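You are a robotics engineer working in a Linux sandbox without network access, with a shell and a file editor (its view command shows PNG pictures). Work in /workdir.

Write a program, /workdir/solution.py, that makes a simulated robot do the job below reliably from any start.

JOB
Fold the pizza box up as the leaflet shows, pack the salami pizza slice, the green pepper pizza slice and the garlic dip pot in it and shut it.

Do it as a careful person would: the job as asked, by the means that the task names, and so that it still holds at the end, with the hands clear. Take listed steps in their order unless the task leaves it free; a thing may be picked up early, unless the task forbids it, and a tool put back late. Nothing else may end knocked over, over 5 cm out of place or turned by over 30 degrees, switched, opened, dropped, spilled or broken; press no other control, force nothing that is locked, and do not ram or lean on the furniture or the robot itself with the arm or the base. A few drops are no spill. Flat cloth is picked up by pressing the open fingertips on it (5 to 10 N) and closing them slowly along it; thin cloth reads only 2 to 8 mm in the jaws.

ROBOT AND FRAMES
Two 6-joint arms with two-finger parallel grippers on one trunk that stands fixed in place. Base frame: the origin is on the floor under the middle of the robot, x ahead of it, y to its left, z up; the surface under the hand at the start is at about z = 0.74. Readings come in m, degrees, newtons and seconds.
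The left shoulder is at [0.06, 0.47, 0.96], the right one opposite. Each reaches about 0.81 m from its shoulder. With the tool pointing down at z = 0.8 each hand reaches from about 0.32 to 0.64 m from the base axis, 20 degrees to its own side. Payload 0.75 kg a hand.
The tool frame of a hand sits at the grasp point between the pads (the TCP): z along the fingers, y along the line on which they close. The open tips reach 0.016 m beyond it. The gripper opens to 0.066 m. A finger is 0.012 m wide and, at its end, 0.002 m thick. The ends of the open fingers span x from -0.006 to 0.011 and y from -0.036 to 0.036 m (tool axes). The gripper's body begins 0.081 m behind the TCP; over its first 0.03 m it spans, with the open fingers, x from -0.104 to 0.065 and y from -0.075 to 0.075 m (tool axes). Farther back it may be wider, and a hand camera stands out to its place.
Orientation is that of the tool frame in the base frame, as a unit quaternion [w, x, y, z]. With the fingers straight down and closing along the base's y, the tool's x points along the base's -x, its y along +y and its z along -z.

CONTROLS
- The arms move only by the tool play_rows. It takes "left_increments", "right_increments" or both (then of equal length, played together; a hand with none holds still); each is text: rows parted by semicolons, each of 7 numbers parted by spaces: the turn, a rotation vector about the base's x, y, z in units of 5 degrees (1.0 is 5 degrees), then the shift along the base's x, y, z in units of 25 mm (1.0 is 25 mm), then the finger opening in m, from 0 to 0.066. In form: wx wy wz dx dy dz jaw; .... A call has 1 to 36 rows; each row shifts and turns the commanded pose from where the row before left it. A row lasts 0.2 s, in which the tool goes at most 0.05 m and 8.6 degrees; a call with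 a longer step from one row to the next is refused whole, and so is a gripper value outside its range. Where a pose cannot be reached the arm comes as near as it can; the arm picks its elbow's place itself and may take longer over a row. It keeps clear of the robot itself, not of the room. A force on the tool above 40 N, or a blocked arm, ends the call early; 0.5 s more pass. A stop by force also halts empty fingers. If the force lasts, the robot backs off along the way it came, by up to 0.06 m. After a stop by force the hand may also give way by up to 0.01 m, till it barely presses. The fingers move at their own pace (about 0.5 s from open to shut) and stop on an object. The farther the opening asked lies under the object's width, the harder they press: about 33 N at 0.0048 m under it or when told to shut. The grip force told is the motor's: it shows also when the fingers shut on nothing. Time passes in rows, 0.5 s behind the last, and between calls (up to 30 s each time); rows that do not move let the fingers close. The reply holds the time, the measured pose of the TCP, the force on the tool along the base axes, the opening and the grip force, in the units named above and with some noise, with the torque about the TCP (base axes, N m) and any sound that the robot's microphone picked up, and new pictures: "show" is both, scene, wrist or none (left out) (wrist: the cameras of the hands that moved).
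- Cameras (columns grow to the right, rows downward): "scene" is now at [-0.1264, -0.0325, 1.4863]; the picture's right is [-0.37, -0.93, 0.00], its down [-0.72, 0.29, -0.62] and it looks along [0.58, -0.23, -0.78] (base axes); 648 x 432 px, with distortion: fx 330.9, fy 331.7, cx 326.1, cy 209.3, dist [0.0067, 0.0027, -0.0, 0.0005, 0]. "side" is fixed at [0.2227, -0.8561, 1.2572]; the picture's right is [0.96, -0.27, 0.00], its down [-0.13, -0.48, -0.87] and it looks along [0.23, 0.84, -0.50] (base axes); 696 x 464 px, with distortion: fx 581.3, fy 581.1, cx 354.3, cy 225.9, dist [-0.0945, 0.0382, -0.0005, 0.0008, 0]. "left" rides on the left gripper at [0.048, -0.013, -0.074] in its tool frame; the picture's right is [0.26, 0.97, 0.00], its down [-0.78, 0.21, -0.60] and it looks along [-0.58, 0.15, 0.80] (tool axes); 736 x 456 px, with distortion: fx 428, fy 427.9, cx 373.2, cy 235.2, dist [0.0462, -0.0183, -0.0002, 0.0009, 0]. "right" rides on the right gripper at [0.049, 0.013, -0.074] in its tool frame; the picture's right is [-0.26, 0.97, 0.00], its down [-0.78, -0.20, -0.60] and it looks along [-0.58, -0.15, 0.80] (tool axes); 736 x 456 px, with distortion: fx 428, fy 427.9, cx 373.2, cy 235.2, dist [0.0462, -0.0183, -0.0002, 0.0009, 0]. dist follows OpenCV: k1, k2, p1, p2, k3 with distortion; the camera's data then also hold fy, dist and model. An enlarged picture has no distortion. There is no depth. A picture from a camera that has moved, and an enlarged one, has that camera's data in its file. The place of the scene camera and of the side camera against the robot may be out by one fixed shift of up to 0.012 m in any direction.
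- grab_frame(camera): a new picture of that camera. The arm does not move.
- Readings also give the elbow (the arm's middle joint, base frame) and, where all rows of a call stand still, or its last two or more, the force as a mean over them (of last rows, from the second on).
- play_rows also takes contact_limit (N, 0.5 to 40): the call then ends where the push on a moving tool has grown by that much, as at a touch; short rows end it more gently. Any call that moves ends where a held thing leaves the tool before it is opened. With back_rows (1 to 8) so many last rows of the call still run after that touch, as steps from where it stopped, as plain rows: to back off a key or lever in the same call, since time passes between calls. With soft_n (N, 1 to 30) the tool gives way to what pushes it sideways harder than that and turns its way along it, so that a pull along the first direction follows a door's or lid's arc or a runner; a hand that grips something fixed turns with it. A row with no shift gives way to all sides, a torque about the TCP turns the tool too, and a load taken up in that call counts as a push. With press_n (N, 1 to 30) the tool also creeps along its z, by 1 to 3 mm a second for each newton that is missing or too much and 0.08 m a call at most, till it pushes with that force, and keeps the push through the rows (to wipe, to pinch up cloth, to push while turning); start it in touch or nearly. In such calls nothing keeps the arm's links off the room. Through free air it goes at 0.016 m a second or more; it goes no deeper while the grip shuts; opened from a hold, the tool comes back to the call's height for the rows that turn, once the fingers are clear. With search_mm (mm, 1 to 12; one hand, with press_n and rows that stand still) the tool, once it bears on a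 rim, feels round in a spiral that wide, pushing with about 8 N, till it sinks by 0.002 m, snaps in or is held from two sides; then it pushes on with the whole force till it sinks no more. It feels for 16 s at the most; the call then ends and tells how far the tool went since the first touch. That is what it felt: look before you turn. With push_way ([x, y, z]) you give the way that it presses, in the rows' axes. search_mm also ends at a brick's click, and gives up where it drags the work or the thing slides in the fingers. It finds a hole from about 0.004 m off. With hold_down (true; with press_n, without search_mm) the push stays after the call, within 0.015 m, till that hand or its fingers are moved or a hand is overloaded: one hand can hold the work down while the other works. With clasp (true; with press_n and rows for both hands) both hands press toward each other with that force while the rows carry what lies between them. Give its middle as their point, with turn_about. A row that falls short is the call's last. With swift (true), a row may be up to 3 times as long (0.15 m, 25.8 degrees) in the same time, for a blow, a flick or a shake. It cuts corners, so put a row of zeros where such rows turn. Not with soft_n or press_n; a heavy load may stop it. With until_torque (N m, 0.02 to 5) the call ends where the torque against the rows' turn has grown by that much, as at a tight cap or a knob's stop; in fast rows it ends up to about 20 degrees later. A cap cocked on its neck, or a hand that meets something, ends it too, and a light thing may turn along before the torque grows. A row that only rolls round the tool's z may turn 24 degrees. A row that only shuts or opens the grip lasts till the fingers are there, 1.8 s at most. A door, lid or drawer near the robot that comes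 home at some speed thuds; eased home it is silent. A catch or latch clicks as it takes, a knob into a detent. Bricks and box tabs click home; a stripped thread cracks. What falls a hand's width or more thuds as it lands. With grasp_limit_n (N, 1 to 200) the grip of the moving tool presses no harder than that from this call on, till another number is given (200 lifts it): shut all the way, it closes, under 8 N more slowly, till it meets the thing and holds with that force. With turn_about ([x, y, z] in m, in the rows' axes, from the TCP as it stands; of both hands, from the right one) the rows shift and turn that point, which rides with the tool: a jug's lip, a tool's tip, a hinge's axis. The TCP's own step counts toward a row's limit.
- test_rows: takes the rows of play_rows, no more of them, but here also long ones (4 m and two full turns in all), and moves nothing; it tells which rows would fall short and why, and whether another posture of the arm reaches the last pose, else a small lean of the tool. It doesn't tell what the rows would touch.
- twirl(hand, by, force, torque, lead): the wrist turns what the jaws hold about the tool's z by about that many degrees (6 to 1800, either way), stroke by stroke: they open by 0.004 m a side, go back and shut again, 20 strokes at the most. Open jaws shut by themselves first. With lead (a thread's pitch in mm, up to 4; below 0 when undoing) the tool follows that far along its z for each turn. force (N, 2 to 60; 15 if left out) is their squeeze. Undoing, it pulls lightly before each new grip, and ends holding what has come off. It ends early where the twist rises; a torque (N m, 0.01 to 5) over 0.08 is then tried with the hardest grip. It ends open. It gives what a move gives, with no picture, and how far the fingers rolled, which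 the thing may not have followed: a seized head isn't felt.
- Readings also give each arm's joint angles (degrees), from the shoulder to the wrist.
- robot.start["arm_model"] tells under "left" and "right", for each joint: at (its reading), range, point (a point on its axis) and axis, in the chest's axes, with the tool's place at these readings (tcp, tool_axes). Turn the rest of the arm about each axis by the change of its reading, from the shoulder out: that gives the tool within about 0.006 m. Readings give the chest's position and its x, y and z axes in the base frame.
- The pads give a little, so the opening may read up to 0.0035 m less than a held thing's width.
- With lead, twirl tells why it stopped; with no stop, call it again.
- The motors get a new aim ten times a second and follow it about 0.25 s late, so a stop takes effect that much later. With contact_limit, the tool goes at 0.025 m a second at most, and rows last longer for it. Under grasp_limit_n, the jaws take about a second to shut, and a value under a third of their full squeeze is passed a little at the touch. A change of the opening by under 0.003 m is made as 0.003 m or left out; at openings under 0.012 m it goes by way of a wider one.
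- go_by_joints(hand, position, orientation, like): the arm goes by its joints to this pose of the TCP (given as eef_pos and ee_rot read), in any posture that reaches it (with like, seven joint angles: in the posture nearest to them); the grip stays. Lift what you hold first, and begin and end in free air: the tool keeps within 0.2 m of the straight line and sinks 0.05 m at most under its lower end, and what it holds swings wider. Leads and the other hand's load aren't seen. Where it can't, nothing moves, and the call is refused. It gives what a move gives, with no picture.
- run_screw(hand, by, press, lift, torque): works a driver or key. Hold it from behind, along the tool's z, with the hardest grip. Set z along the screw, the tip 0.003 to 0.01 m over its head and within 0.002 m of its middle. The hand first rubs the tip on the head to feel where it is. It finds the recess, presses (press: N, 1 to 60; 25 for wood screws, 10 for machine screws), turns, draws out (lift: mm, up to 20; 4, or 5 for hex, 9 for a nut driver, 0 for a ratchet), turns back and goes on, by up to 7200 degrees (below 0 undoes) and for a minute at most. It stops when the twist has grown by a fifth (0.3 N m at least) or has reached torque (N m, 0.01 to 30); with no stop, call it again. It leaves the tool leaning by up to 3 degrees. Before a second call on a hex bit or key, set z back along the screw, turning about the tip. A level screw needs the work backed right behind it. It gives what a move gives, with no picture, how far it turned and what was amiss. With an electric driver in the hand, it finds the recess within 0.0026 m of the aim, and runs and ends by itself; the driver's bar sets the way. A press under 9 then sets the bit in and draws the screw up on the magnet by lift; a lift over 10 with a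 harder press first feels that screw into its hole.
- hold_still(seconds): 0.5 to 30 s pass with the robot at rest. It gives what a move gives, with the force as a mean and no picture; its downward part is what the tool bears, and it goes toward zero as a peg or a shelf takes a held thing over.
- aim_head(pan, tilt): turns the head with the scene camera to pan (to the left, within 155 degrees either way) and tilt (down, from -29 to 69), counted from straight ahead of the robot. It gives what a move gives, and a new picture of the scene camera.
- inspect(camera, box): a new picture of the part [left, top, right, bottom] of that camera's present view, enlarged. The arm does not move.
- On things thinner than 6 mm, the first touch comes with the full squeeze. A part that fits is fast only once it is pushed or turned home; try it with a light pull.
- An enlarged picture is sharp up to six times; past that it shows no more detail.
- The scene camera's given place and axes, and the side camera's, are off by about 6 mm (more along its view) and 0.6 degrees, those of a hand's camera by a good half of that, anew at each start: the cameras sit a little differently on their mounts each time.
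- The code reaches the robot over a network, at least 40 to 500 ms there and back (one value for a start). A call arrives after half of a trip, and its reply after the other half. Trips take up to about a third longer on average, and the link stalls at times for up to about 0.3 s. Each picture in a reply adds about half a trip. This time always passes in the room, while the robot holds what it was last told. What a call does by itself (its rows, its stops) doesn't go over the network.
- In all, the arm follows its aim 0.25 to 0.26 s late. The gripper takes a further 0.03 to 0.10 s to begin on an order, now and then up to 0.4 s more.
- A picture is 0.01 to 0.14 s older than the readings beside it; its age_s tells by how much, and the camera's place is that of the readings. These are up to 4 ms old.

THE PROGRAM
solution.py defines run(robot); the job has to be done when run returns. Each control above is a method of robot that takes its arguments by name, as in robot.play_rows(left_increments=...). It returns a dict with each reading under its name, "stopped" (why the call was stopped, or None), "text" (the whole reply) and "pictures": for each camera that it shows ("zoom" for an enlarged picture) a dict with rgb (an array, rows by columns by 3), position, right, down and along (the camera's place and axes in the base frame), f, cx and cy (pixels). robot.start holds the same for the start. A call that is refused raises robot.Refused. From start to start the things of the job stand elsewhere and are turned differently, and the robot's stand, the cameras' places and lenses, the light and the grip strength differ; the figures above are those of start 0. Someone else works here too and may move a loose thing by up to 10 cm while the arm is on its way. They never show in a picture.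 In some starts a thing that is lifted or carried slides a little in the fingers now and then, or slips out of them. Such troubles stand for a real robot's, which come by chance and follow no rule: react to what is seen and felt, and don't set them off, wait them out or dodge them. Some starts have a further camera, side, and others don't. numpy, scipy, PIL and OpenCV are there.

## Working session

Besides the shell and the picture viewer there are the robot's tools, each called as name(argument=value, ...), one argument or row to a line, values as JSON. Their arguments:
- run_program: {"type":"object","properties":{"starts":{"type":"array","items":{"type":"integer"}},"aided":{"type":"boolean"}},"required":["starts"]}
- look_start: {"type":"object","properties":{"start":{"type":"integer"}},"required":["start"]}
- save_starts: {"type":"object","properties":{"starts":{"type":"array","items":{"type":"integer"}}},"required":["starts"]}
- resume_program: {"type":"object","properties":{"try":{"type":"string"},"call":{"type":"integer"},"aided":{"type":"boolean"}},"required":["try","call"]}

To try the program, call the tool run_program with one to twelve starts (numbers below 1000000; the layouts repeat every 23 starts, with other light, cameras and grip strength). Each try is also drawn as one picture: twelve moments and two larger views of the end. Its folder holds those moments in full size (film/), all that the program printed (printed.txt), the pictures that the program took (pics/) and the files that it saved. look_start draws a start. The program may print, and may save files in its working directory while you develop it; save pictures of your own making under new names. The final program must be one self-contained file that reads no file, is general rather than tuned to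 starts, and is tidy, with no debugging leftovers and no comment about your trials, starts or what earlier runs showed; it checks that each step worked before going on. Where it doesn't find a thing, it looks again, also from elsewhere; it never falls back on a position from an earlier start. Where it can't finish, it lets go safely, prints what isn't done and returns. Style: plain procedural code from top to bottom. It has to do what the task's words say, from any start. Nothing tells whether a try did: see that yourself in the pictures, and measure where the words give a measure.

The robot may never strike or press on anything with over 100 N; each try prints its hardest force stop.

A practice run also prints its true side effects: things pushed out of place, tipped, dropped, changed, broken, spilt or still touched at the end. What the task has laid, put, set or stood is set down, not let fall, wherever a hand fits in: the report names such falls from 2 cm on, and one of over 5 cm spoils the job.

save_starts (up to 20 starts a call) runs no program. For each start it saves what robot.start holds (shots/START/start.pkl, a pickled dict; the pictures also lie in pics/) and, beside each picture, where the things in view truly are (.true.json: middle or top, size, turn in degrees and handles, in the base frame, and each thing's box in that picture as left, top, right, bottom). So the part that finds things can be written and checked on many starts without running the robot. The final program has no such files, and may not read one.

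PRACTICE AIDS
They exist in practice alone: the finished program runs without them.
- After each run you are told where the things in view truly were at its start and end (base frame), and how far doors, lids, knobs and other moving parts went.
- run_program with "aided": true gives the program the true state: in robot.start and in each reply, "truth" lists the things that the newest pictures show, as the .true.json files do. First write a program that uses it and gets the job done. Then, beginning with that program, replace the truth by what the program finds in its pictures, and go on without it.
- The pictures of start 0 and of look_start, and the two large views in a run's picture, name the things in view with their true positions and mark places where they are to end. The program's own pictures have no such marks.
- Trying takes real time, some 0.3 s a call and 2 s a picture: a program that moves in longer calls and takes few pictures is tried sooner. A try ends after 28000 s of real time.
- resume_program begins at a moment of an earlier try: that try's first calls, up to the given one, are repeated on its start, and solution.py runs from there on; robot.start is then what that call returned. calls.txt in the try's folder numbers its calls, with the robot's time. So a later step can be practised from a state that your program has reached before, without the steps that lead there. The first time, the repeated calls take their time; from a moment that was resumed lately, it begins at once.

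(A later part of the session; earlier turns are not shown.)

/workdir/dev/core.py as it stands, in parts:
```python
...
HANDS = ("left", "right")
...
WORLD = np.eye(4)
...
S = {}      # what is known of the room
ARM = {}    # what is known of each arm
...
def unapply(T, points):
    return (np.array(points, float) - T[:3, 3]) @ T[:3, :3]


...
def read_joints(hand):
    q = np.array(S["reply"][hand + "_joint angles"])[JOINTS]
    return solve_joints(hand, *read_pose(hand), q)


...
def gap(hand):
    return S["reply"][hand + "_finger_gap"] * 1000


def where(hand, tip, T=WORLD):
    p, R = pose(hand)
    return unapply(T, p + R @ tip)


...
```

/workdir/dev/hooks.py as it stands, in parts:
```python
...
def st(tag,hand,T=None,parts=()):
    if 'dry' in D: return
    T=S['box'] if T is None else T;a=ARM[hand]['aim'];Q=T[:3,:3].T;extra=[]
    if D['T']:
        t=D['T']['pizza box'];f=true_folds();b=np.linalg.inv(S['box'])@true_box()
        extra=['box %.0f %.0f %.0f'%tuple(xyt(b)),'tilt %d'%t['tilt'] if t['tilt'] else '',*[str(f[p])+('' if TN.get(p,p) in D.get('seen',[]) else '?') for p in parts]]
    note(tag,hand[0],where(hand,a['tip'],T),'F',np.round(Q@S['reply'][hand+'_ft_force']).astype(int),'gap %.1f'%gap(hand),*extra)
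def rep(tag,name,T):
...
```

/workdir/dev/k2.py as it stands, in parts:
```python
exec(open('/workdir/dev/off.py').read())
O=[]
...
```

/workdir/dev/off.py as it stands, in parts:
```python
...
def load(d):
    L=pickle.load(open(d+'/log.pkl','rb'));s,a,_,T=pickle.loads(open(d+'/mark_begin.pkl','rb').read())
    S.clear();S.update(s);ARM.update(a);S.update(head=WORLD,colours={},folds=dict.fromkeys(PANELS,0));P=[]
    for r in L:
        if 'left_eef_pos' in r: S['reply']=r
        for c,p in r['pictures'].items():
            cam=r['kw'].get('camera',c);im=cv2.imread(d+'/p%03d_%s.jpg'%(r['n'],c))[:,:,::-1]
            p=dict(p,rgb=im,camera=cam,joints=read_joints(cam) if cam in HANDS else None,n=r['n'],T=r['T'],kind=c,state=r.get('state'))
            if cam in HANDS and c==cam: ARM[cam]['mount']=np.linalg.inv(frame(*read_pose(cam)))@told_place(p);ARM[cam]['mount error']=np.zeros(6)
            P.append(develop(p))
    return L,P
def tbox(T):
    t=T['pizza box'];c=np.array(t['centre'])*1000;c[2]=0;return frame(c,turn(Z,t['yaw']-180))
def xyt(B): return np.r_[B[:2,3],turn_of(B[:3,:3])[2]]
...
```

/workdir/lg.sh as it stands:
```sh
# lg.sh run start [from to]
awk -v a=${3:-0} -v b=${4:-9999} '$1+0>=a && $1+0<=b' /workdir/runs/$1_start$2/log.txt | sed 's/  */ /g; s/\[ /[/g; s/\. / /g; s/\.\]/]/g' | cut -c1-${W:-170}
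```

View /workdir/m.png

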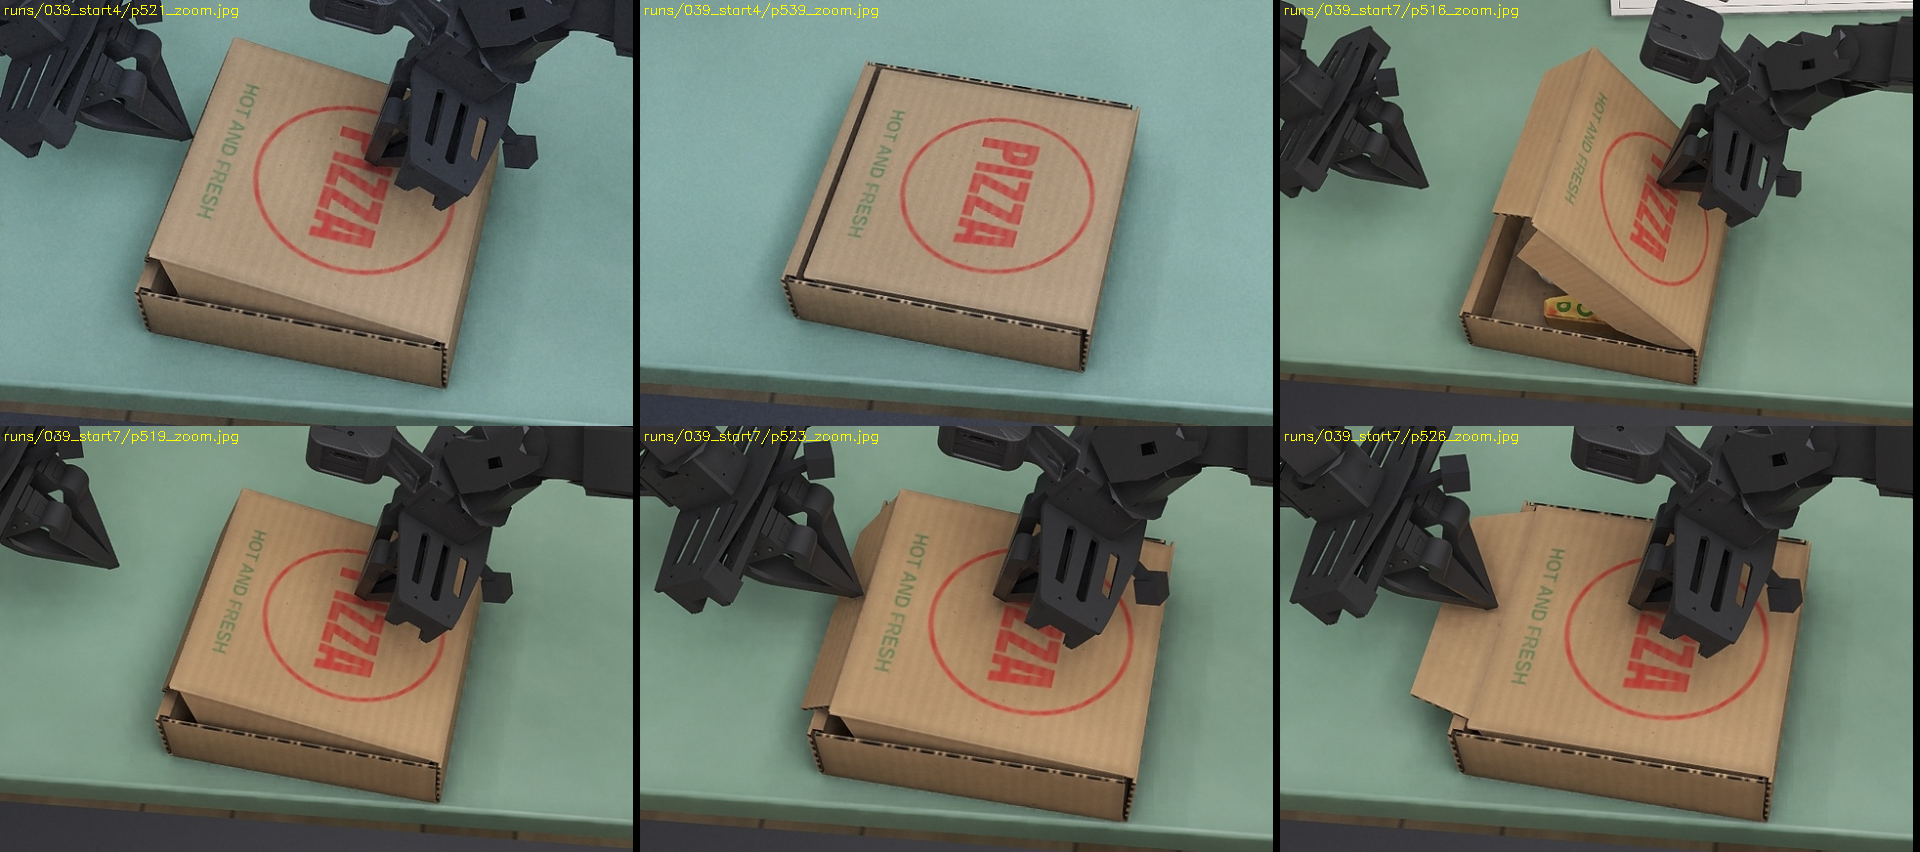

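```bash
cd /workdir; cat > tr.py <<'E'
# tr.py run start a b hands "parts": hand poses (box frame), misses, forces
import sys,pickle,numpy as np
exec(open('/workdir/dev/off.py').read());np.set_printoptions(precision=0,suppress=True,linewidth=200)
d='/workdir/runs/%s_start%s'%tuple(sys.argv[1:3]);L=pickle.load(open(d+'/log.pkl','rb'));a,b=int(sys.argv[3]),int(sys.argv[4])
f=max(glob.glob(d+'/mark_*.pkl'),key=lambda f:pickle.load(open(f,'rb'))[2]);s,A,*_=pickle.load(open(f,'rb'));S.update(s);ARM.update(A)
for r in L:
    if r['state']: S['box']=pickle.loads(r['state'])[0].get('box',WORLD)
    if a<=r['n']<=b and r['name']!='inspect':
        S['reply']=r;B=r['map']@tbox(r['T']) if r['T'] else S['box'];o=[]
        for h in HANDS:
            if h[0] in sys.argv[5]:
                w=r['aim'][h];p=where(h,w['tip']);o+=[h[0],unapply(B,p),'miss',(w['point']-p)@B[:3,:3],'F',np.array(r[h+'_ft_force'])@B[:3,:3],'ff',w['force']@B[:3,:3]]+([read_joints(h)] if 'q' in sys.argv[5] else [])+(['gap %.1f'%gap(h)] if 'g' in sys.argv[5] else [])
        print(re.sub(r'\. | +',' ',' '.join(map(str,[r['n'],*o,xyt(B),*[r['T'].get(n,{}).get('now') for n in sys.argv[6].split(',') if n]]))).replace('  ',' ').replace('[ ','[').replace('.]',']'))
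E
python3 tr.py 039 4 509 523 lr "back wall,lid,lid flap"; python3 tr.py 039 7 513 522 lr "back wall,lid,lid flap"; python3 tr.py 039 2 44 64 lr "";  python3 tr.py 039 18 82 92 rq ""
```

```text
509 l [92 37 40] miss [-4 -4 -2] F [-2 1 -5] ff [0 0 0] r [21 -50 116] miss [-1 2 2] F [-4 -10 3] ff [-0 2 -2] [355 110 -8] 90.5 35.6 79.0
510 l [86 122 72] miss [-0 1 -2] F [10 -2 -6] ff [0 0 0] r [20 -50 115] miss [-1 1 2] F [-4 -10 1] ff [-0 2 -2] [355 110 -8] 90.5 35.8 79.0
511 l [-2 146 89] miss [-2 -0 -4] F [9 -0 -5] ff [0 0 0] r [20 -49 115] miss [-1 1 2] F [-4 -8 2] ff [-0 2 -2] [355 110 -8] 90.5 35.8 79.0
513 l [1 144 89] miss [-2 -0 -4] F [7 -0 -5] ff [0 0 0] r [20 -21 77] miss [0 3 6] F [-6 -10 5] ff [0 1 -3] [355 112 -7] 90.5 72.1 79.0
514 l [1 143 89] miss [-2 -0 -4] F [4 -1 -4] ff [0 0 0] r [20 -21 70] miss [0 4 5] F [-6 -13 7] ff [0 0 -4] [355 113 -7] 90.5 77.5 78.9
516 l [4 100 75] miss [-3 1 -4] F [-5 2 3] ff [0 0 0] r [20 -22 70] miss [0 4 5] F [-6 -12 7] ff [0 0 -4] [355 114 -7] 90.5 77.5 78.6
517 l [-2 101 70] miss [2 1 1] F [1 -2 3] ff [0 0 0] r [19 -22 70] miss [0 4 5] F [-6 -11 7] ff [0 0 -4] [356 114 -7] 90.5 77.5 78.5
518 l [1 101 70] miss [-0 1 1] F [-8 2 2] ff [0 0 0] r [19 -22 70] miss [0 4 5] F [-5 -10 7] ff [0 0 -4] [356 114 -7] 90.5 77.5 78.3
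519 l [1 101 71] miss [-1 0 0] F [1 -1 -3] ff [0 0 0] r [19 -22 70] miss [0 3 5] F [-4 -9 6] ff [0 0 -4] [356 114 -7] 90.5 77.5 78.2
520 l [16 92 70] miss [-16 -17 -4] F [-6 20 8] ff [-0 -7 0] r [20 -21 70] miss [-1 5 5] F [-6 -19 10] ff [0 5 -6] [356 115 -7] 90.5 77.4 80.9
522 l [16 96 65] miss [-16 -19 -4] F [-1 1 -0] ff [-0 -7 0] r [20 -18 72] miss [-1 5 -3] F [-2 -5 1] ff [0 5 -12] [356 114 -7] 90.4 77.5 79.4
523 l [1 72 66] miss [-1 13 -7] F [-1 1 3] ff [-0 -6 0] r [18 -12 54] miss [2 2 13] F [2 -2 5] ff [0 4 -16] [355 111 -7] 87.7 94.3 85.4
513 l [89 43 31] miss [2 -3 7] F [5 -1 -2] ff [0 0 0] r [21 -42 116] miss [-2 -2 1] F [-4 -10 2] ff [-0 2 -2] [351 102 -7] 90.5 39.5 78.0
514 l [91 130 70] miss [-0 0 -0] F [9 -2 -5] ff [0 0 0] r [20 -42 116] miss [-2 -2 2] F [-4 -9 3] ff [-0 2 -2] [351 102 -7] 90.5 39.7 78.0
515 l [-1 150 89] miss [-2 0 -4] F [9 0 -5] ff [0 0 0] r [21 -42 116] miss [-2 -2 2] F [-3 -8 3] ff [-0 2 -2] [351 102 -7] 90.5 39.8 78.0
517 l [-1 150 89] miss [-1 0 -4] F [7 -0 -4] ff [0 0 0] r [20 -16 77] miss [-1 -0 5] F [-6 -11 4] ff [-0 1 -3] [351 102 -7] 90.5 73.0 78.0
518 l [-1 149 89] miss [-1 0 -4] F [6 -0 -4] ff [0 0 0] r [20 -16 72] miss [-1 1 4] F [-5 -11 8] ff [0 0 -4] [351 103 -7] 90.5 77.6 77.8
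520 l [0 103 73] miss [-2 -0 -2] F [-7 2 1] ff [0 0 0] r [20 -15 72] miss [-1 0 4] F [-6 -11 8] ff [0 0 -4] [351 103 -7] 90.5 77.6 77.4
521 l [-1 103 72] miss [-0 -0 -1] F [1 -1 3] ff [0 0 0] r [20 -15 69] miss [-1 0 7] F [-3 -6 4] ff [0 0 -4] [351 103 -7] 90.1 80.0 72.5
522 l [1 87 69] miss [1 8 -4] F [-7 7 4] ff [-0 -7 0] r [16 5 67] miss [4 -2 8] F [1 -1 4] ff [0 5 -6] [349 85 -5] 86.9 86.5 56.0
44 l [-2 28 112] miss [2 2 -2] F [-10 0 1] ff [0 0 0] r [34 -237 107] miss [-0 0 3] F [-1 -8 1] ff [0 0 0] [409 115 -35]
45 l [-2 29 18] miss [2 1 -6] F [1 -0 3] ff [0 0 0] r [35 -239 9] miss [-1 2 3] F [0 2 2] ff [0 0 0] [409 115 -35]
46 l [-1 28 12] miss [1 2 0] F [-2 -0 3] ff [0 0 0] r [34 -235 12] miss [0 -2 0] F [0 2 -6] ff [0 0 0] [409 115 -35]
48 l [1 29 4] miss [-1 1 -1] F [-5 -1 12] ff [0 0 -9] r [34 -233 4] miss [-0 -4 -1] F [1 -0 17] ff [0 0 -9] [409 115 -35]
49 l [-15 27 4] miss [-2 -4 -1] F [4 -0 4] ff [0 0 -9] r [87 -214 4] miss [12 -6 -1] F [-11 -11 20] ff [0 0 -9] [419 125 -18]
50 l [-13 27 15] miss [-2 -0 0] F [4 -2 -7] ff [0 0 0] r [86 -216 8] miss [1 1 7] F [5 6 -7] ff [0 0 0] [419 125 -18]
51 l [-13 26 111] miss [-2 1 -1] F [-2 0 -5] ff [0 0 0] r [87 -214 105] miss [0 -0 5] F [0 -0 -5] ff [0 0 0] [419 125 -18]
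52 l [-204 251 196] miss [-4 2 -6] F [8 1 0] ff [0 0 0] r [60 -564 194] miss [-0 -0 -4] F [4 3 0] ff [0 0 0] [419 125 -18]
54 l [1 29 110] miss [-0 1 0] F [-9 2 2] ff [0 0 0] r [35 -235 109] miss [-0 -2 1] F [-5 -7 1] ff [0 0 0] [419 125 -18]
55 l [0 30 13] miss [0 0 -1] F [3 0 3] ff [0 0 0] r [33 -237 8] miss [1 -0 4] F [1 1 3] ff [0 0 0] [419 125 -18]
56 l [0 30 13] miss [0 0 -1] F [4 -1 2] ff [0 0 0] r [33 -238 9] miss [1 1 3] F [5 10 -5] ff [0 0 0] [419 125 -18]
57 l [-0 30 13] miss [0 0 -1] F [2 -0 2] ff [0 0 0] r [33 -238 11] miss [1 1 1] F [0 1 -5] ff [0 0 0] [419 125 -18]
59 l [-1 30 4] miss [1 1 -1] F [-6 4 19] ff [0 0 -9] r [34 -237 4] miss [1 0 -1] F [-2 -4 16] ff [0 0 -9] [419 125 -18]
60 l [-9 28 4] miss [-4 -4 -1] F [6 -1 5] ff [0 0 -9] r [65 -227 3] miss [7 -4 -0] F [-12 -11 18] ff [0 0 -9] [418 126 -11]
61 l [-6 28 14] miss [-3 1 1] F [7 -3 -6] ff [0 0 0] r [65 -227 11] miss [-0 1 4] F [5 7 -5] ff [0 0 0] [418 125 -11]
62 l [-7 27 110] miss [-2 1 0] F [-0 -1 -5] ff [0 0 0] r [66 -226 109] miss [-1 -0 1] F [-0 -1 -6] ff [0 0 0] [418 125 -11]
63 l [-173 271 196] miss [-2 6 -6] F [8 0 0] ff [0 0 0] r [-7 -566 194] miss [-3 -1 -4] F [5 3 -0] ff [0 0 0] [418 125 -11]
82 r [-76 -566 193] miss [-0 1 -3] F [5 1 -1] ff [0 0 0] [9 -18 131 2 68 -0] [418 128 -4]
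83 r [-76 -566 193] miss [-0 1 -3] F [5 1 1] ff [0 0 0] [9 -18 131 2 68 -0] [418 128 -4]
84 r [-77 -566 193] miss [0 1 -3] F [5 -0 -0] ff [0 0 0] [9 -18 131 2 68 -0] [419 127 -4]
86 r [-157 -92 43] miss [10 23 -32] F [-4 -15 1] ff [0 0 0] [68 70 22 -5 99 -10] [419 127 -4]
87 r [-155 -83 52] miss [8 14 -41] F [-4 -11 2] ff [0 0 0] [68 71 17 -5 100 -10] [419 127 -4]
88 r [-151 -77 45] miss [4 8 -35] F [7 21 -3] ff [0 0 0] [68 58 44 -5 79 -8] [419 127 -4]
89 r [-153 -80 43] miss [6 11 -33] F [-4 -9 2] ff [0 0 0] [68 59 44 -4 80 -9] [419 127 -4]
90 r [-153 -82 27] miss [6 13 -26] F [0 3 4] ff [0 0 -5] [68 60 44 -5 79 -9] [419 127 -4]
91 r [-81 -108 25] miss [-61 39 -25] F [-2 -4 1] ff [14 0 -5] [62 60 44 -9 79 -9] [419 127 -4]
92 r [-87 -99 28] miss [-51 30 -28] F [4 11 -5] ff [14 0 -3] [61 41 86 -8 25 -21] [419 127 -4]
```

```bash
cd /workdir; sh lg.sh 039 0 | sed -n '/MARK fold_front/,$p';  sh lg.sh 039 7 | sed -n '/MARK fold_front/,/MARK fold_wings/p'
```

```text
228 MARK fold_front
231 look [392.5 120.1 -5.2] vis [0.4 -0.6 -0.4] 1.00 {}
234 out l [16.7 1.1 99.7] F [1 0 -6] gap 50.3 box -0 1 0 89.8
240 out l [16.5 -2.5 98.2] F [0 -1 -6] gap 50.3 box -1 1 0 92.0
246 edge l [106.6 2.8 -1.3] F [14 9 9] gap 66.0 box -1 1 0 -0.0
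247 toe l [102.8 3 -1.7] F [9 -5 -1] gap 66.0 box -1 1 0 2.6
248 arc 14 l [99.5 3.3 18.3] F [10 2 -5] gap 66.0 box -1 1 0 7.5
249 arc 22 l [92.5 1.8 34.2] F [7 4 -5] gap 66.0 box -1 1 0 13.8
250 arc 30 l [86.9 1.7 45.2] F [6 3 -5] gap 66.0 box -1 2 0 20.3
251 arc 38 l [78.8 1 53.7] F [5 1 -5] gap 59.1 box -1 2 0 26.1
252 arc 44 l [67.5 0.3 60.2] F [3 2 -4] gap 53.9 box -1 2 0 37.2
253 arc 55 l [53.5 -0 65.6] F [4 1 -4] gap 43.9 box -1 2 0 46.8
254 arc 67 l [34 -0.4 70.7] F [7 10 2] gap 32.9 box -1 2 0 62.5
255 arc 79 l [15.5 -0.1 74.8] F [5 7 3] gap 30.1 box -1 2 0 77.2
256 arc 88 l [3.6 -0.2 76 ] F [7 10 2] gap 30.0 box -1 2 0 86.2
257 back l [78.8 1.6 54.7] F [-2 -1 2] gap 57.9 box -0 2 0 41.4
263 under l [67.2 -3.1 64.1] F [5 1 1] gap 54.9 box -0 1 0 18.2 19.3 36.6 84.2 84.1 88.1 86.9
264 roll 1.0 l [-17 5.1 94.1] F [4 6 4] gap 55.0 box -0 1 0 66.3 7.5 15.7 87.0 86.5 87.1 86.0
265 roll 2.0 l [-40.3 5.5 92.6] F [6 10 20] gap 55.4 box -0 1 0 90.5 7.8 15.7 90.1 90.1 87.1 86.0
266 STOP stopped in row 4 (left hand): the force on the tool passed its limit a
266 roll 3.0 l [-9.7 3.9 87.2] F [2 2 3] gap 56.3 box 1 1 0 90.9 10.2 15.7 100.4 98.4 86.8 85.6
267 roll 4.0 l [-35.2 -5 39.5] F [3 2 -1] gap 56.9 box 4 -21 -2 47.6 7.1 15.7 84.2 84.1 86.9 85.6
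268 roll 5.0 l [-15.5 -6 10.6] F [4 7 2] gap 56.9 box 4 -22 -2 47.5 7.1 15.7 84.2 84.1 86.9 85.6
269 low l [0 -7 3.6] F [4 7 5] gap 42.4 box 4 -22 -2 49.8 8.4 17.3 84.5 84.1 86.7 85.6
270 clamp l [-16 -7.4 12.4] F [-17 -8 -6] gap 7.6 box 4 -22 -2 75.9 5.4 3.8 87.9 87.6 86.5 85.0
274 drag l [9 -14.9 2.4] F [1 -4 11] gap 23.6 box 4 -23 -2 1.7 48.7 35.5 84.2 84.1 86.4 84.8
276 free l [7 -15.5 5.6] F [20 8 8] gap 24.3 box 4 -24 -2 4.6 54.0 30.4 84.1 84.1 86.4 84.8
281 look [394.4 95.1 -7.2] vis [0.5 0.1 -0 ] 1.00 {'front wall': 25.9, 'wall top': 27.6, 'inner wall': 18.3, 'far side': 86.2, 'near side': 84.6}
286 ridge 5 l [-4.1 93.1 46.9] F [-6 4 1] gap 66.0 box -0 -0 0 25.9 27.6 18.3 84.1 84.1 86.2 84.6
287 ridge 22 l [-5.8 95.1 39.3] F [4 -1 13] gap 64.0 box -4 1 1 16.6 27.6 18.3 83.3 81.4 87.9 89.9
291 look [391.4 96.1 -7.2] vis [0.4 -0.7 0.6] 1.00 {'front wall': 16.4, 'near side': 88.7, 'near front ear': 81.0}
291 TROUBLE the inner wall has not locked
291 END {'front wall': 16.4, 'wall top': 27.6, 'inner wall': 18.3, 'far side': 86.6, 'near side': 88.7, 'far front ear': 82.7, 'near front ear': 81.0, 'far back ear': 81.
226 MARK fold_front
229 look [390.3 119.3 -6.6] vis [-0.5 0 0.4] 0.99 {}
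234 out l [16.6 0.9 99.6] F [1 -1 -7] gap 50.4 box 1 -0 -0 89.6
239 out l [19.3 -0 98.5] F [-1 0 -6] gap 50.4 box 1 -0 1 92.0
243 edge l [105.5 2.4 -1.2] F [12 10 8] gap 66.0 box 0 1 1 -0.0
244 toe l [101.9 3 -2.5] F [9 0 -3] gap 66.0 box 0 1 1 2.7
245 arc 14 l [99 2.9 18.5] F [8 1 -5] gap 66.0 box 0 1 1 8.2
246 arc 22 l [93.3 1.7 31.8] F [7 2 -5] gap 66.0 box 0 1 1 13.1
247 arc 30 l [86.5 1.5 45.5] F [5 2 -5] gap 66.0 box 0 1 1 21.3
248 arc 38 l [77.7 0.6 55.4] F [4 -3 -4] gap 58.8 box 0 1 1 28.3
249 arc 44 l [69.4 -0.3 59.6] F [3 0 -5] gap 52.8 box 1 1 1 35.9
250 arc 55 l [54.3 -1.6 66.1] F [4 0 -4] gap 43.7 box 1 1 1 46.7
251 arc 67 l [34.5 -1.5 70.9] F [7 11 3] gap 33.6 box 1 1 1 61.2
252 arc 79 l [16.1 -1.3 75.4] F [7 10 2] gap 30.7 box 1 1 1 76.0
253 arc 88 l [4.2 -1.3 76.7] F [6 9 2] gap 30.7 box 1 1 1 85.1
254 back l [81.3 -0.6 50.7] F [-2 -2 4] gap 58.8 box 1 1 1 40.9
258 under l [66.5 -0.6 62.9] F [2 -2 3] gap 55.7 box 1 1 1 48.4 1.5 1.5 85.7 83.9 88.5 86.4
259 roll 1.0 l [-10.1 -1 91.6] F [4 8 4] gap 55.4 box 1 1 1 90.5 10.2 8.5 90.1 90.3 88.2 85.4
260 roll 2.0 l [-25.7 -1.4 82 ] F [5 5 5] gap 55.7 box 1 1 1 90.6 29.7 13.1 90.1 91.3 88.2 85.4
261 roll 3.0 l [-38.6 0.2 62.2] F [3 1 7] gap 56.2 box 1 1 1 90.5 61.2 13.0 90.1 94.0 88.2 86.0
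262 roll 4.0 l [-36.8 0.4 40.8] F [1 5 2] gap 56.4 box 1 1 1 87.2 95.2 11.8 89.4 89.4 89.7 89.7
263 roll 5.0 l [-20.9 -0.2 9.5] F [0 7 6] gap 56.4 box 1 1 1 88.8 97.5 61.3 89.5 89.5 90.1 90.1
264 low l [-1.7 -0.7 1.1] F [3 7 6] gap 42.7 box 1 1 1 88.7 96.7 62.2 89.5 89.5 90.1 90.1
265 clamp l [-1.1 -0.7 2.3] F [-11 -6 -8] gap 8.6 box 1 1 1 90.0 70.2 109.8 89.6 89.6 90.1 90.1
267 >> heard: click, click
269 drag l [-3.2 0.3 0.8] F [-12 -1 11] gap 26.4 box 0 3 1 89.6 80.3 100.1 89.6 89.6 90.1 90.1
271 free l [-11.4 -1.7 5.2] F [4 6 2] gap 24.2 box 0 3 1 89.5 80.3 98.7 89.6 89.6 90.1 90.1
276 look [390.3 121.3 -5.6] vis [-0.9 0.8 0.1] 0.96 {'front wall': 89.5, 'wall top': 80.3, 'inner wall': 98.7, 'far side': 90.1, 'near side': 90.1, 'far front ear': 89.6,
279 ridge 5 l [-1.9 92.6 52.6] F [1 1 9] gap 65.8 box 1 -1 -0 89.6 80.3 98.7 89.6 89.6 90.1 90.1
280 ridge 22 l [-1.7 91.8 51.5] F [2 -2 24] gap 65.8 box 1 -1 -0 90.3 89.5 89.7 89.8 89.8 90.1 90.1
284 look [390.3 121.3 -5.6] vis [-0.9 0.7 0.1] 0.96 {'wall top': 89.5, 'inner wall': 89.6}
284 MARK fold_wings
```

```bash
cd /workdir; python3 tr.py 039 0 256 264 l "front wall,wall top,inner wall"; sh lg.sh 039 12 | grep -v "arc [0-9][0-9] \|push\|roll [0-9]\|arc 1[0-4]" | sed -n '/MARK fold_sides/,/MARK shut/p' | cut -c1-140
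```

```text
256 l [2 99 78] miss [-0 1 2] F [-10 7 2] ff [-0 -4 -0] [391 121 -5] 86.2 6.1 4.9
257 l [0 174 56] miss [2 3 -4] F [1 -2 2] ff [0 0 0] [392 121 -5] 41.4 1.4 1.4
258 l [1 203 75] miss [1 3 -4] F [9 -3 -4] ff [0 0 0] [392 121 -5] 41.4 1.4 1.4
259 l [2 203 115] miss [0 3 -5] F [1 -1 -5] ff [0 0 0] [392 121 -5] 41.4 1.4 1.4
260 l [3 170 75] miss [-2 -9 -10] F [1 9 3] ff [0 0 0] [392 121 -5] 44.7 1.4 1.4
261 l [5 166 66] miss [-4 -4 -1] F [-9 8 10] ff [0 0 0] [392 120 -5] 19.7 21.2 29.9
262 l [5 163 65] miss [-3 -1 0] F [5 6 4] ff [0 0 0] [392 120 -5] 16.7 21.2 37.7
263 l [5 163 66] miss [-3 -1 -1] F [-1 5 1] ff [0 0 0] [392 120 -5] 18.2 19.3 36.6
264 l [-4 79 96] miss [5 12 -4] F [-6 4 4] ff [-0 -4 0] [392 120 -5] 66.3 7.5 15.7
43 MARK fold_sides
48 look [394.4 132.2 1.2] vis [0.2 0 -0.4] 1.00 {}
54 look [403.4 125.3 0.2] vis [-0.2 0.8 0.1] 1.00 {}
57 look [403.4 125.3 0.2] vis [-0.1 0.9 0.1] 1.00 {}
63 edge r [49 4.5 -1.7] F [22 20 10] gap 66.0 box 0 -1 -0 -0.0
64 toe r [47.2 3.1 -1.1] F [12 -5 5] gap 66.0 box 0 -1 -0 5.4
75 arc 151 r [-28 4.1 17.9] F [12 9 19] gap 31.2 box 0 -1 -0 147.9
76 arc 159 r [-30.5 4.2 13.2] F [10 8 19] gap 31.0 box 0 -1 -0 157.4
77 back r [12.9 2.2 28.8] F [-6 -9 -5] gap 30.7 box 0 -1 -0 89.0
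85 look [404.4 125.3 0.2] vis [-0.4 0.2 0.4] 1.00 {'near side': 88.9, 'near front ear': -33.0, 'near back ear': -31.0}
91 look [404.4 125.3 0.2] vis [-0.1 0.6 0.4] 1.00 {}
96 edge l [50.7 -0.4 -0.9] F [28 -9 2] gap 66.0 box 0 -1 -0 -0.0
97 toe l [46.9 -0.9 -1.8] F [3 4 6] gap 66.0 box 0 -1 1 6.0
108 arc 151 l [-30.2 -1.7 20.8] F [12 -4 14] gap 29.3 box 0 0 1 145.1
109 arc 159 l [-35.1 -1.9 12.5] F [6 -1 20] gap 30.7 box 0 0 1 159.9
110 arc 159 l [-35.3 -1.9 12.2] F [6 -1 17] gap 30.7 box 0 0 1 160.3
111 arc 159 l [-35.4 -1.9 12.2] F [2 0 17] gap 31.0 box 0 0 1 160.4
112 arc 159 l [-35.5 -1.7 12.4] F [0 1 13] gap 31.2 box 0 0 1 160.2
113 back l [6 0.8 35.5] F [-12 6 2] gap 31.2 box 0 0 1 93.9
121 look [404.4 127.3 1.2] vis [-0.3 0 0 ] 1.00 {'far side': 93.9, 'far front ear': -41.6, 'far back ear': -41.6}
121 MARK fold_ears
125 look [405.4 126.3 1.2] vis [-0.5 0.1 -0.1] 1.00 {}
138 look [405.4 125.3 1.2] vis [-0.1 0.6 -0 ] 1.00 {'near side': 81.5, 'near back ear': 87.7}
140 look [405.4 125.3 1.2] vis [-0.1 0.5 -0 ] 1.00 {}
144 grip l [93 39.5 30.1] F [3 -2 0] gap 2.2 box 1 -1 0 
147 there l [92.4 40 30.1] F [-5 4 3] gap 2.2 box -17 -10 -8 
151 look [387.5 115.2 -5.8] vis [0.1 0.6 -0.4] 1.00 {'far side': 90.1}
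155 look [388.5 114.2 -6.8] vis [-0 0.6 0.4] 1.00 {}
170 look [389.5 114.2 -6.8] vis [-0.5 -0 0.4] 1.00 {'far side': 82.9, 'far back ear': 81.8}
173 look [389.5 114.2 -6.8] vis [-0.3 0.4 0.4] 1.00 {}
185 look [390.5 115.2 -6.8] vis [-0.7 0.4 0.5] 1.00 {'far side': 80.7, 'far front ear': 83.2}
188 look [390.5 116.2 -6.8] vis [-0.5 0.3 0.5] 1.00 {}
200 look [390.4 117.2 -5.8] vis [-0.4 0.7 -0.4] 1.00 {'near side': 74.4, 'near front ear': 84.4}
200 MARK fold_front
206 look [390.4 118.2 -5.8] vis [0 -0 -0.4] 1.00 {}
209 out l [18 -0.4 101 ] F [0 -2 -7] gap 50.3 box -0 0 0 89.6
214 out l [17.5 0.4 96.6] F [-1 -1 -6] gap 50.3 box -0 0 0 92.0
218 edge l [106.5 3 -0.7] F [13 7 10] gap 66.0 box -0 0 0 -0.0
219 toe l [101.7 3.4 -1.8] F [8 -5 0] gap 66.0 box -0 0 0 2.5
229 back l [82.5 2.4 51.9] F [-1 -2 3] gap 58.0 box -0 1 0 41.3
234 under l [66.9 -0.8 63.7] F [2 2 4] gap 55.0 box 1 1 0 47.8 1.5 1.4 85.0 84.5 87.7 87.2
240 low l [-1.9 -2.1 2 ] F [5 9 8] gap 42.5 box 1 1 0 88.7 96.7 62.1 89.5 89.5 90.1 90.1
241 clamp l [0.4 -1.3 3.6] F [-14 -9 -7] gap 8.0 box 1 3 0 90.0 69.6 110.6 89.6 89.6 90.1 90.1
243 >> heard: click, click
245 drag l [-0.7 3.6 2.4] F [-13 -1 10] gap 26.0 box -2 5 1 89.6 80.3 100.2 89.6 89.6 90.1 90.1
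247 free l [-6.8 2.5 5.4] F [5 6 1] gap 24.0 box -2 5 1 89.5 80.2 98.8 89.6 89.6 90.1 90.1
252 look [389.4 124.2 -4.8] vis [-0.8 0.2 0 ] 1.00 {'front wall': 89.5, 'wall top': 80.2, 'inner wall': 98.8, 'far side': 90.1, 'near side':
255 ridge 5 l [-1.1 90.5 53.3] F [0 -1 9] gap 65.8 box 1 -0 -0 90.0 80.2 98.8 89.6 89.6 90.1 90.1
256 ridge 22 l [-1 90.7 52 ] F [3 -1 24] gap 65.5 box 1 -0 -0 89.4 90.4 88.7 89.6 89.6 90.1 90.1
260 look [389.4 124.2 -4.8] vis [-1 0.3 0.1] 1.00 {'wall top': 90.5, 'inner wall': 88.7}
260 MARK fold_wings
262 look [389.4 124.2 -4.8] vis [-1 0.4 0.1] 1.00 {}
265 grip l [90.8 38.8 29 ] F [-7 3 2] gap 2.5 box -1 -1 -0 
269 there l [92.3 40.9 30.6] F [-3 1 0] gap 2.5 box 10 24 2 
273 look [401.3 148.2 -2.8] vis [-1.2 0.2 0.4] 1.00 {}
277 look [401.4 147.2 -2.8] vis [-0.2 0.5 0.4] 1.00 {}
283 edge r [42.5 -2.3 -0.8] F [28 8 3] gap 66.0 box 0 -1 -0 0.0
284 toe r [39.2 -0.4 -2.3] F [4 -7 8] gap 66.0 box 0 -1 -0 6.5
295 arc 156 r [-28.5 1.5 10.3] F [1 2 8] gap 30.7 box 1 -0 -0 159.6
296 arc 166 r [-29.6 1.6 6.9] F [1 1 6] gap 30.5 box 1 -0 -0 166.4
297 arc 166 r [-30 1.6 6.2] F [0 2 6] gap 30.5 box 1 -0 -0 167.9
298 arc 166 r [-30.1 1.5 6.1] F [4 5 2] gap 30.5 box 1 -0 -0 168.1
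299 arc 166 r [-30.6 0.8 6.3] F [2 3 2] gap 30.7 box 1 -0 -0 168.5
300 back r [0.5 2.3 26.8] F [-12 -7 2] gap 30.5 box 1 -0 -0 99.4
308 look [402.4 147.2 -2.8] vis [-0.5 0.4 0.1] 1.00 {'far wing': 99.4}
310 look [402.4 147.2 -2.8] vis [-0.4 0.4 0 ] 1.00 {}
313 grip l [91.7 39.5 30.8] F [-7 3 2] gap 2.2 box -1 -1 -0 
315 there l [90.5 40.7 30.4] F [7 -7 -5] gap 2.2 box -16 11 13 
319 look [386.3 159.2 10.2] vis [-0.6 0.3 0 ] 1.00 {}
323 look [386.3 159.2 10.2] vis [-0.4 0.1 -0 ] 1.00 {}
329 edge r [41.2 0.5 -1 ] F [25 7 9] gap 66.0 box 0 -1 0 0.0
330 toe r [36.7 0.8 -2.1] F [6 -4 -3] gap 66.0 box -1 -1 0 6.8
341 arc 156 r [-26 0.9 12.6] F [5 3 9] gap 28.5 box -3 -1 1 151.3
342 arc 166 r [-28.3 0.7 7.4] F [4 3 7] gap 28.5 box -3 -1 1 163.5
343 back r [8 -2.5 30.6] F [-8 -5 -5] gap 28.8 box -3 -1 1 90.7
351 look [384.3 158.2 11.2] vis [-0.9 0.3 0 ] 1.00 {'near wing': 90.7}
351 MARK fold_flap
354 look [384.3 156.2 11.2] vis [0.2 1 0.1] 1.00 {}
359 edge r [41.8 -0.3 -1 ] F [23 -9 8] gap 66.0 box -0 -1 -0 0.0
360 toe r [38 -1.4 -2 ] F [17 5 0] gap 66.0 box -0 -1 -0 7.2
373 back r [12 -6 19.7] F [-4 10 -5] gap 31.0 box -0 -1 -0 77.8
381 look [384.3 156.2 11.2] vis [0 1 0] 1.00 {'flap': 77.8}
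381 MARK pack_food
383 look [384.3 156.2 11.2] vis [0 1 0] 1.00 {}
386 grip l [90 41.5 27.6] F [3 0 0] gap 2.5 box -1 -1 -0 
388 there l [91 40.4 30 ] F [-6 3 -1] gap 2.5 box -43 -49 -18 
392 look [351.5 101.1 -6.8] vis [-0.8 0.5 0.5] 1.00 {}
402 grip r [-0.3 1.5 9.2] F [0 0 6] gap 40.5 box 1 -1 -0 
403 [205.8 -445.2 22 ] 88.0 0 2.0
408 over r [-0.6 1.3 22.4] F [2 0 -4] gap 39.8 box 1 -1 -0 
409 [43.8 -11.8 24 ] 69.0 11 1.4
413 off r [-0.8 0.8 105.5] F [0 0 -4] gap 52.7 box 1 -1 -0 
414 [45.5 -9.5 13 ] 68.0 0 0.1
417 look [351.5 101.1 -6.8] vis [-0.9 0.5 0.5] 1.00 {}
428 grip r [0.3 1 10.3] F [1 -5 3] gap 37.5 box 1 -0 -0 
429 [123 -460.4 22 ] 96.0 0 3.7
434 over r [-0.4 0.4 23.1] F [2 -2 -6] gap 37.2 box 1 -0 -0 
435 [-44.8 -12.6 27 ] 95.0 1 3.2
439 off r [-1 1.8 104.1] F [-1 2 -5] gap 49.3 box 1 -0 -0 
440 [-44.2 -9.5 13 ] 95.0 0 0.1
443 look [351.5 101.1 -6.8] vis [-0.9 0.5 0.5] 1.00 {}
453 grip r [0.9 -0.3 20 ] F [0 3 1] gap 47.5 box 1 -0 -0 
454 [115.1 -437.2 23 ] -86.0 0 6.2
459 over r [0.9 0.6 32.8] F [12 -6 -5] gap 47.5 box 1 -0 -0 
460 [-1.1 42.2 29 ] -92.0 0 5.9
464 off r [-1.9 1.2 100.7] F [-2 2 -4] gap 59.5 box 1 -0 -0 
465 [-1 41.2 14 ] -92.0 0 0.0
468 look [351.5 101.1 -6.8] vis [-0.9 0.5 0.5] 0.99 {}
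468 MARK shut_lid
```

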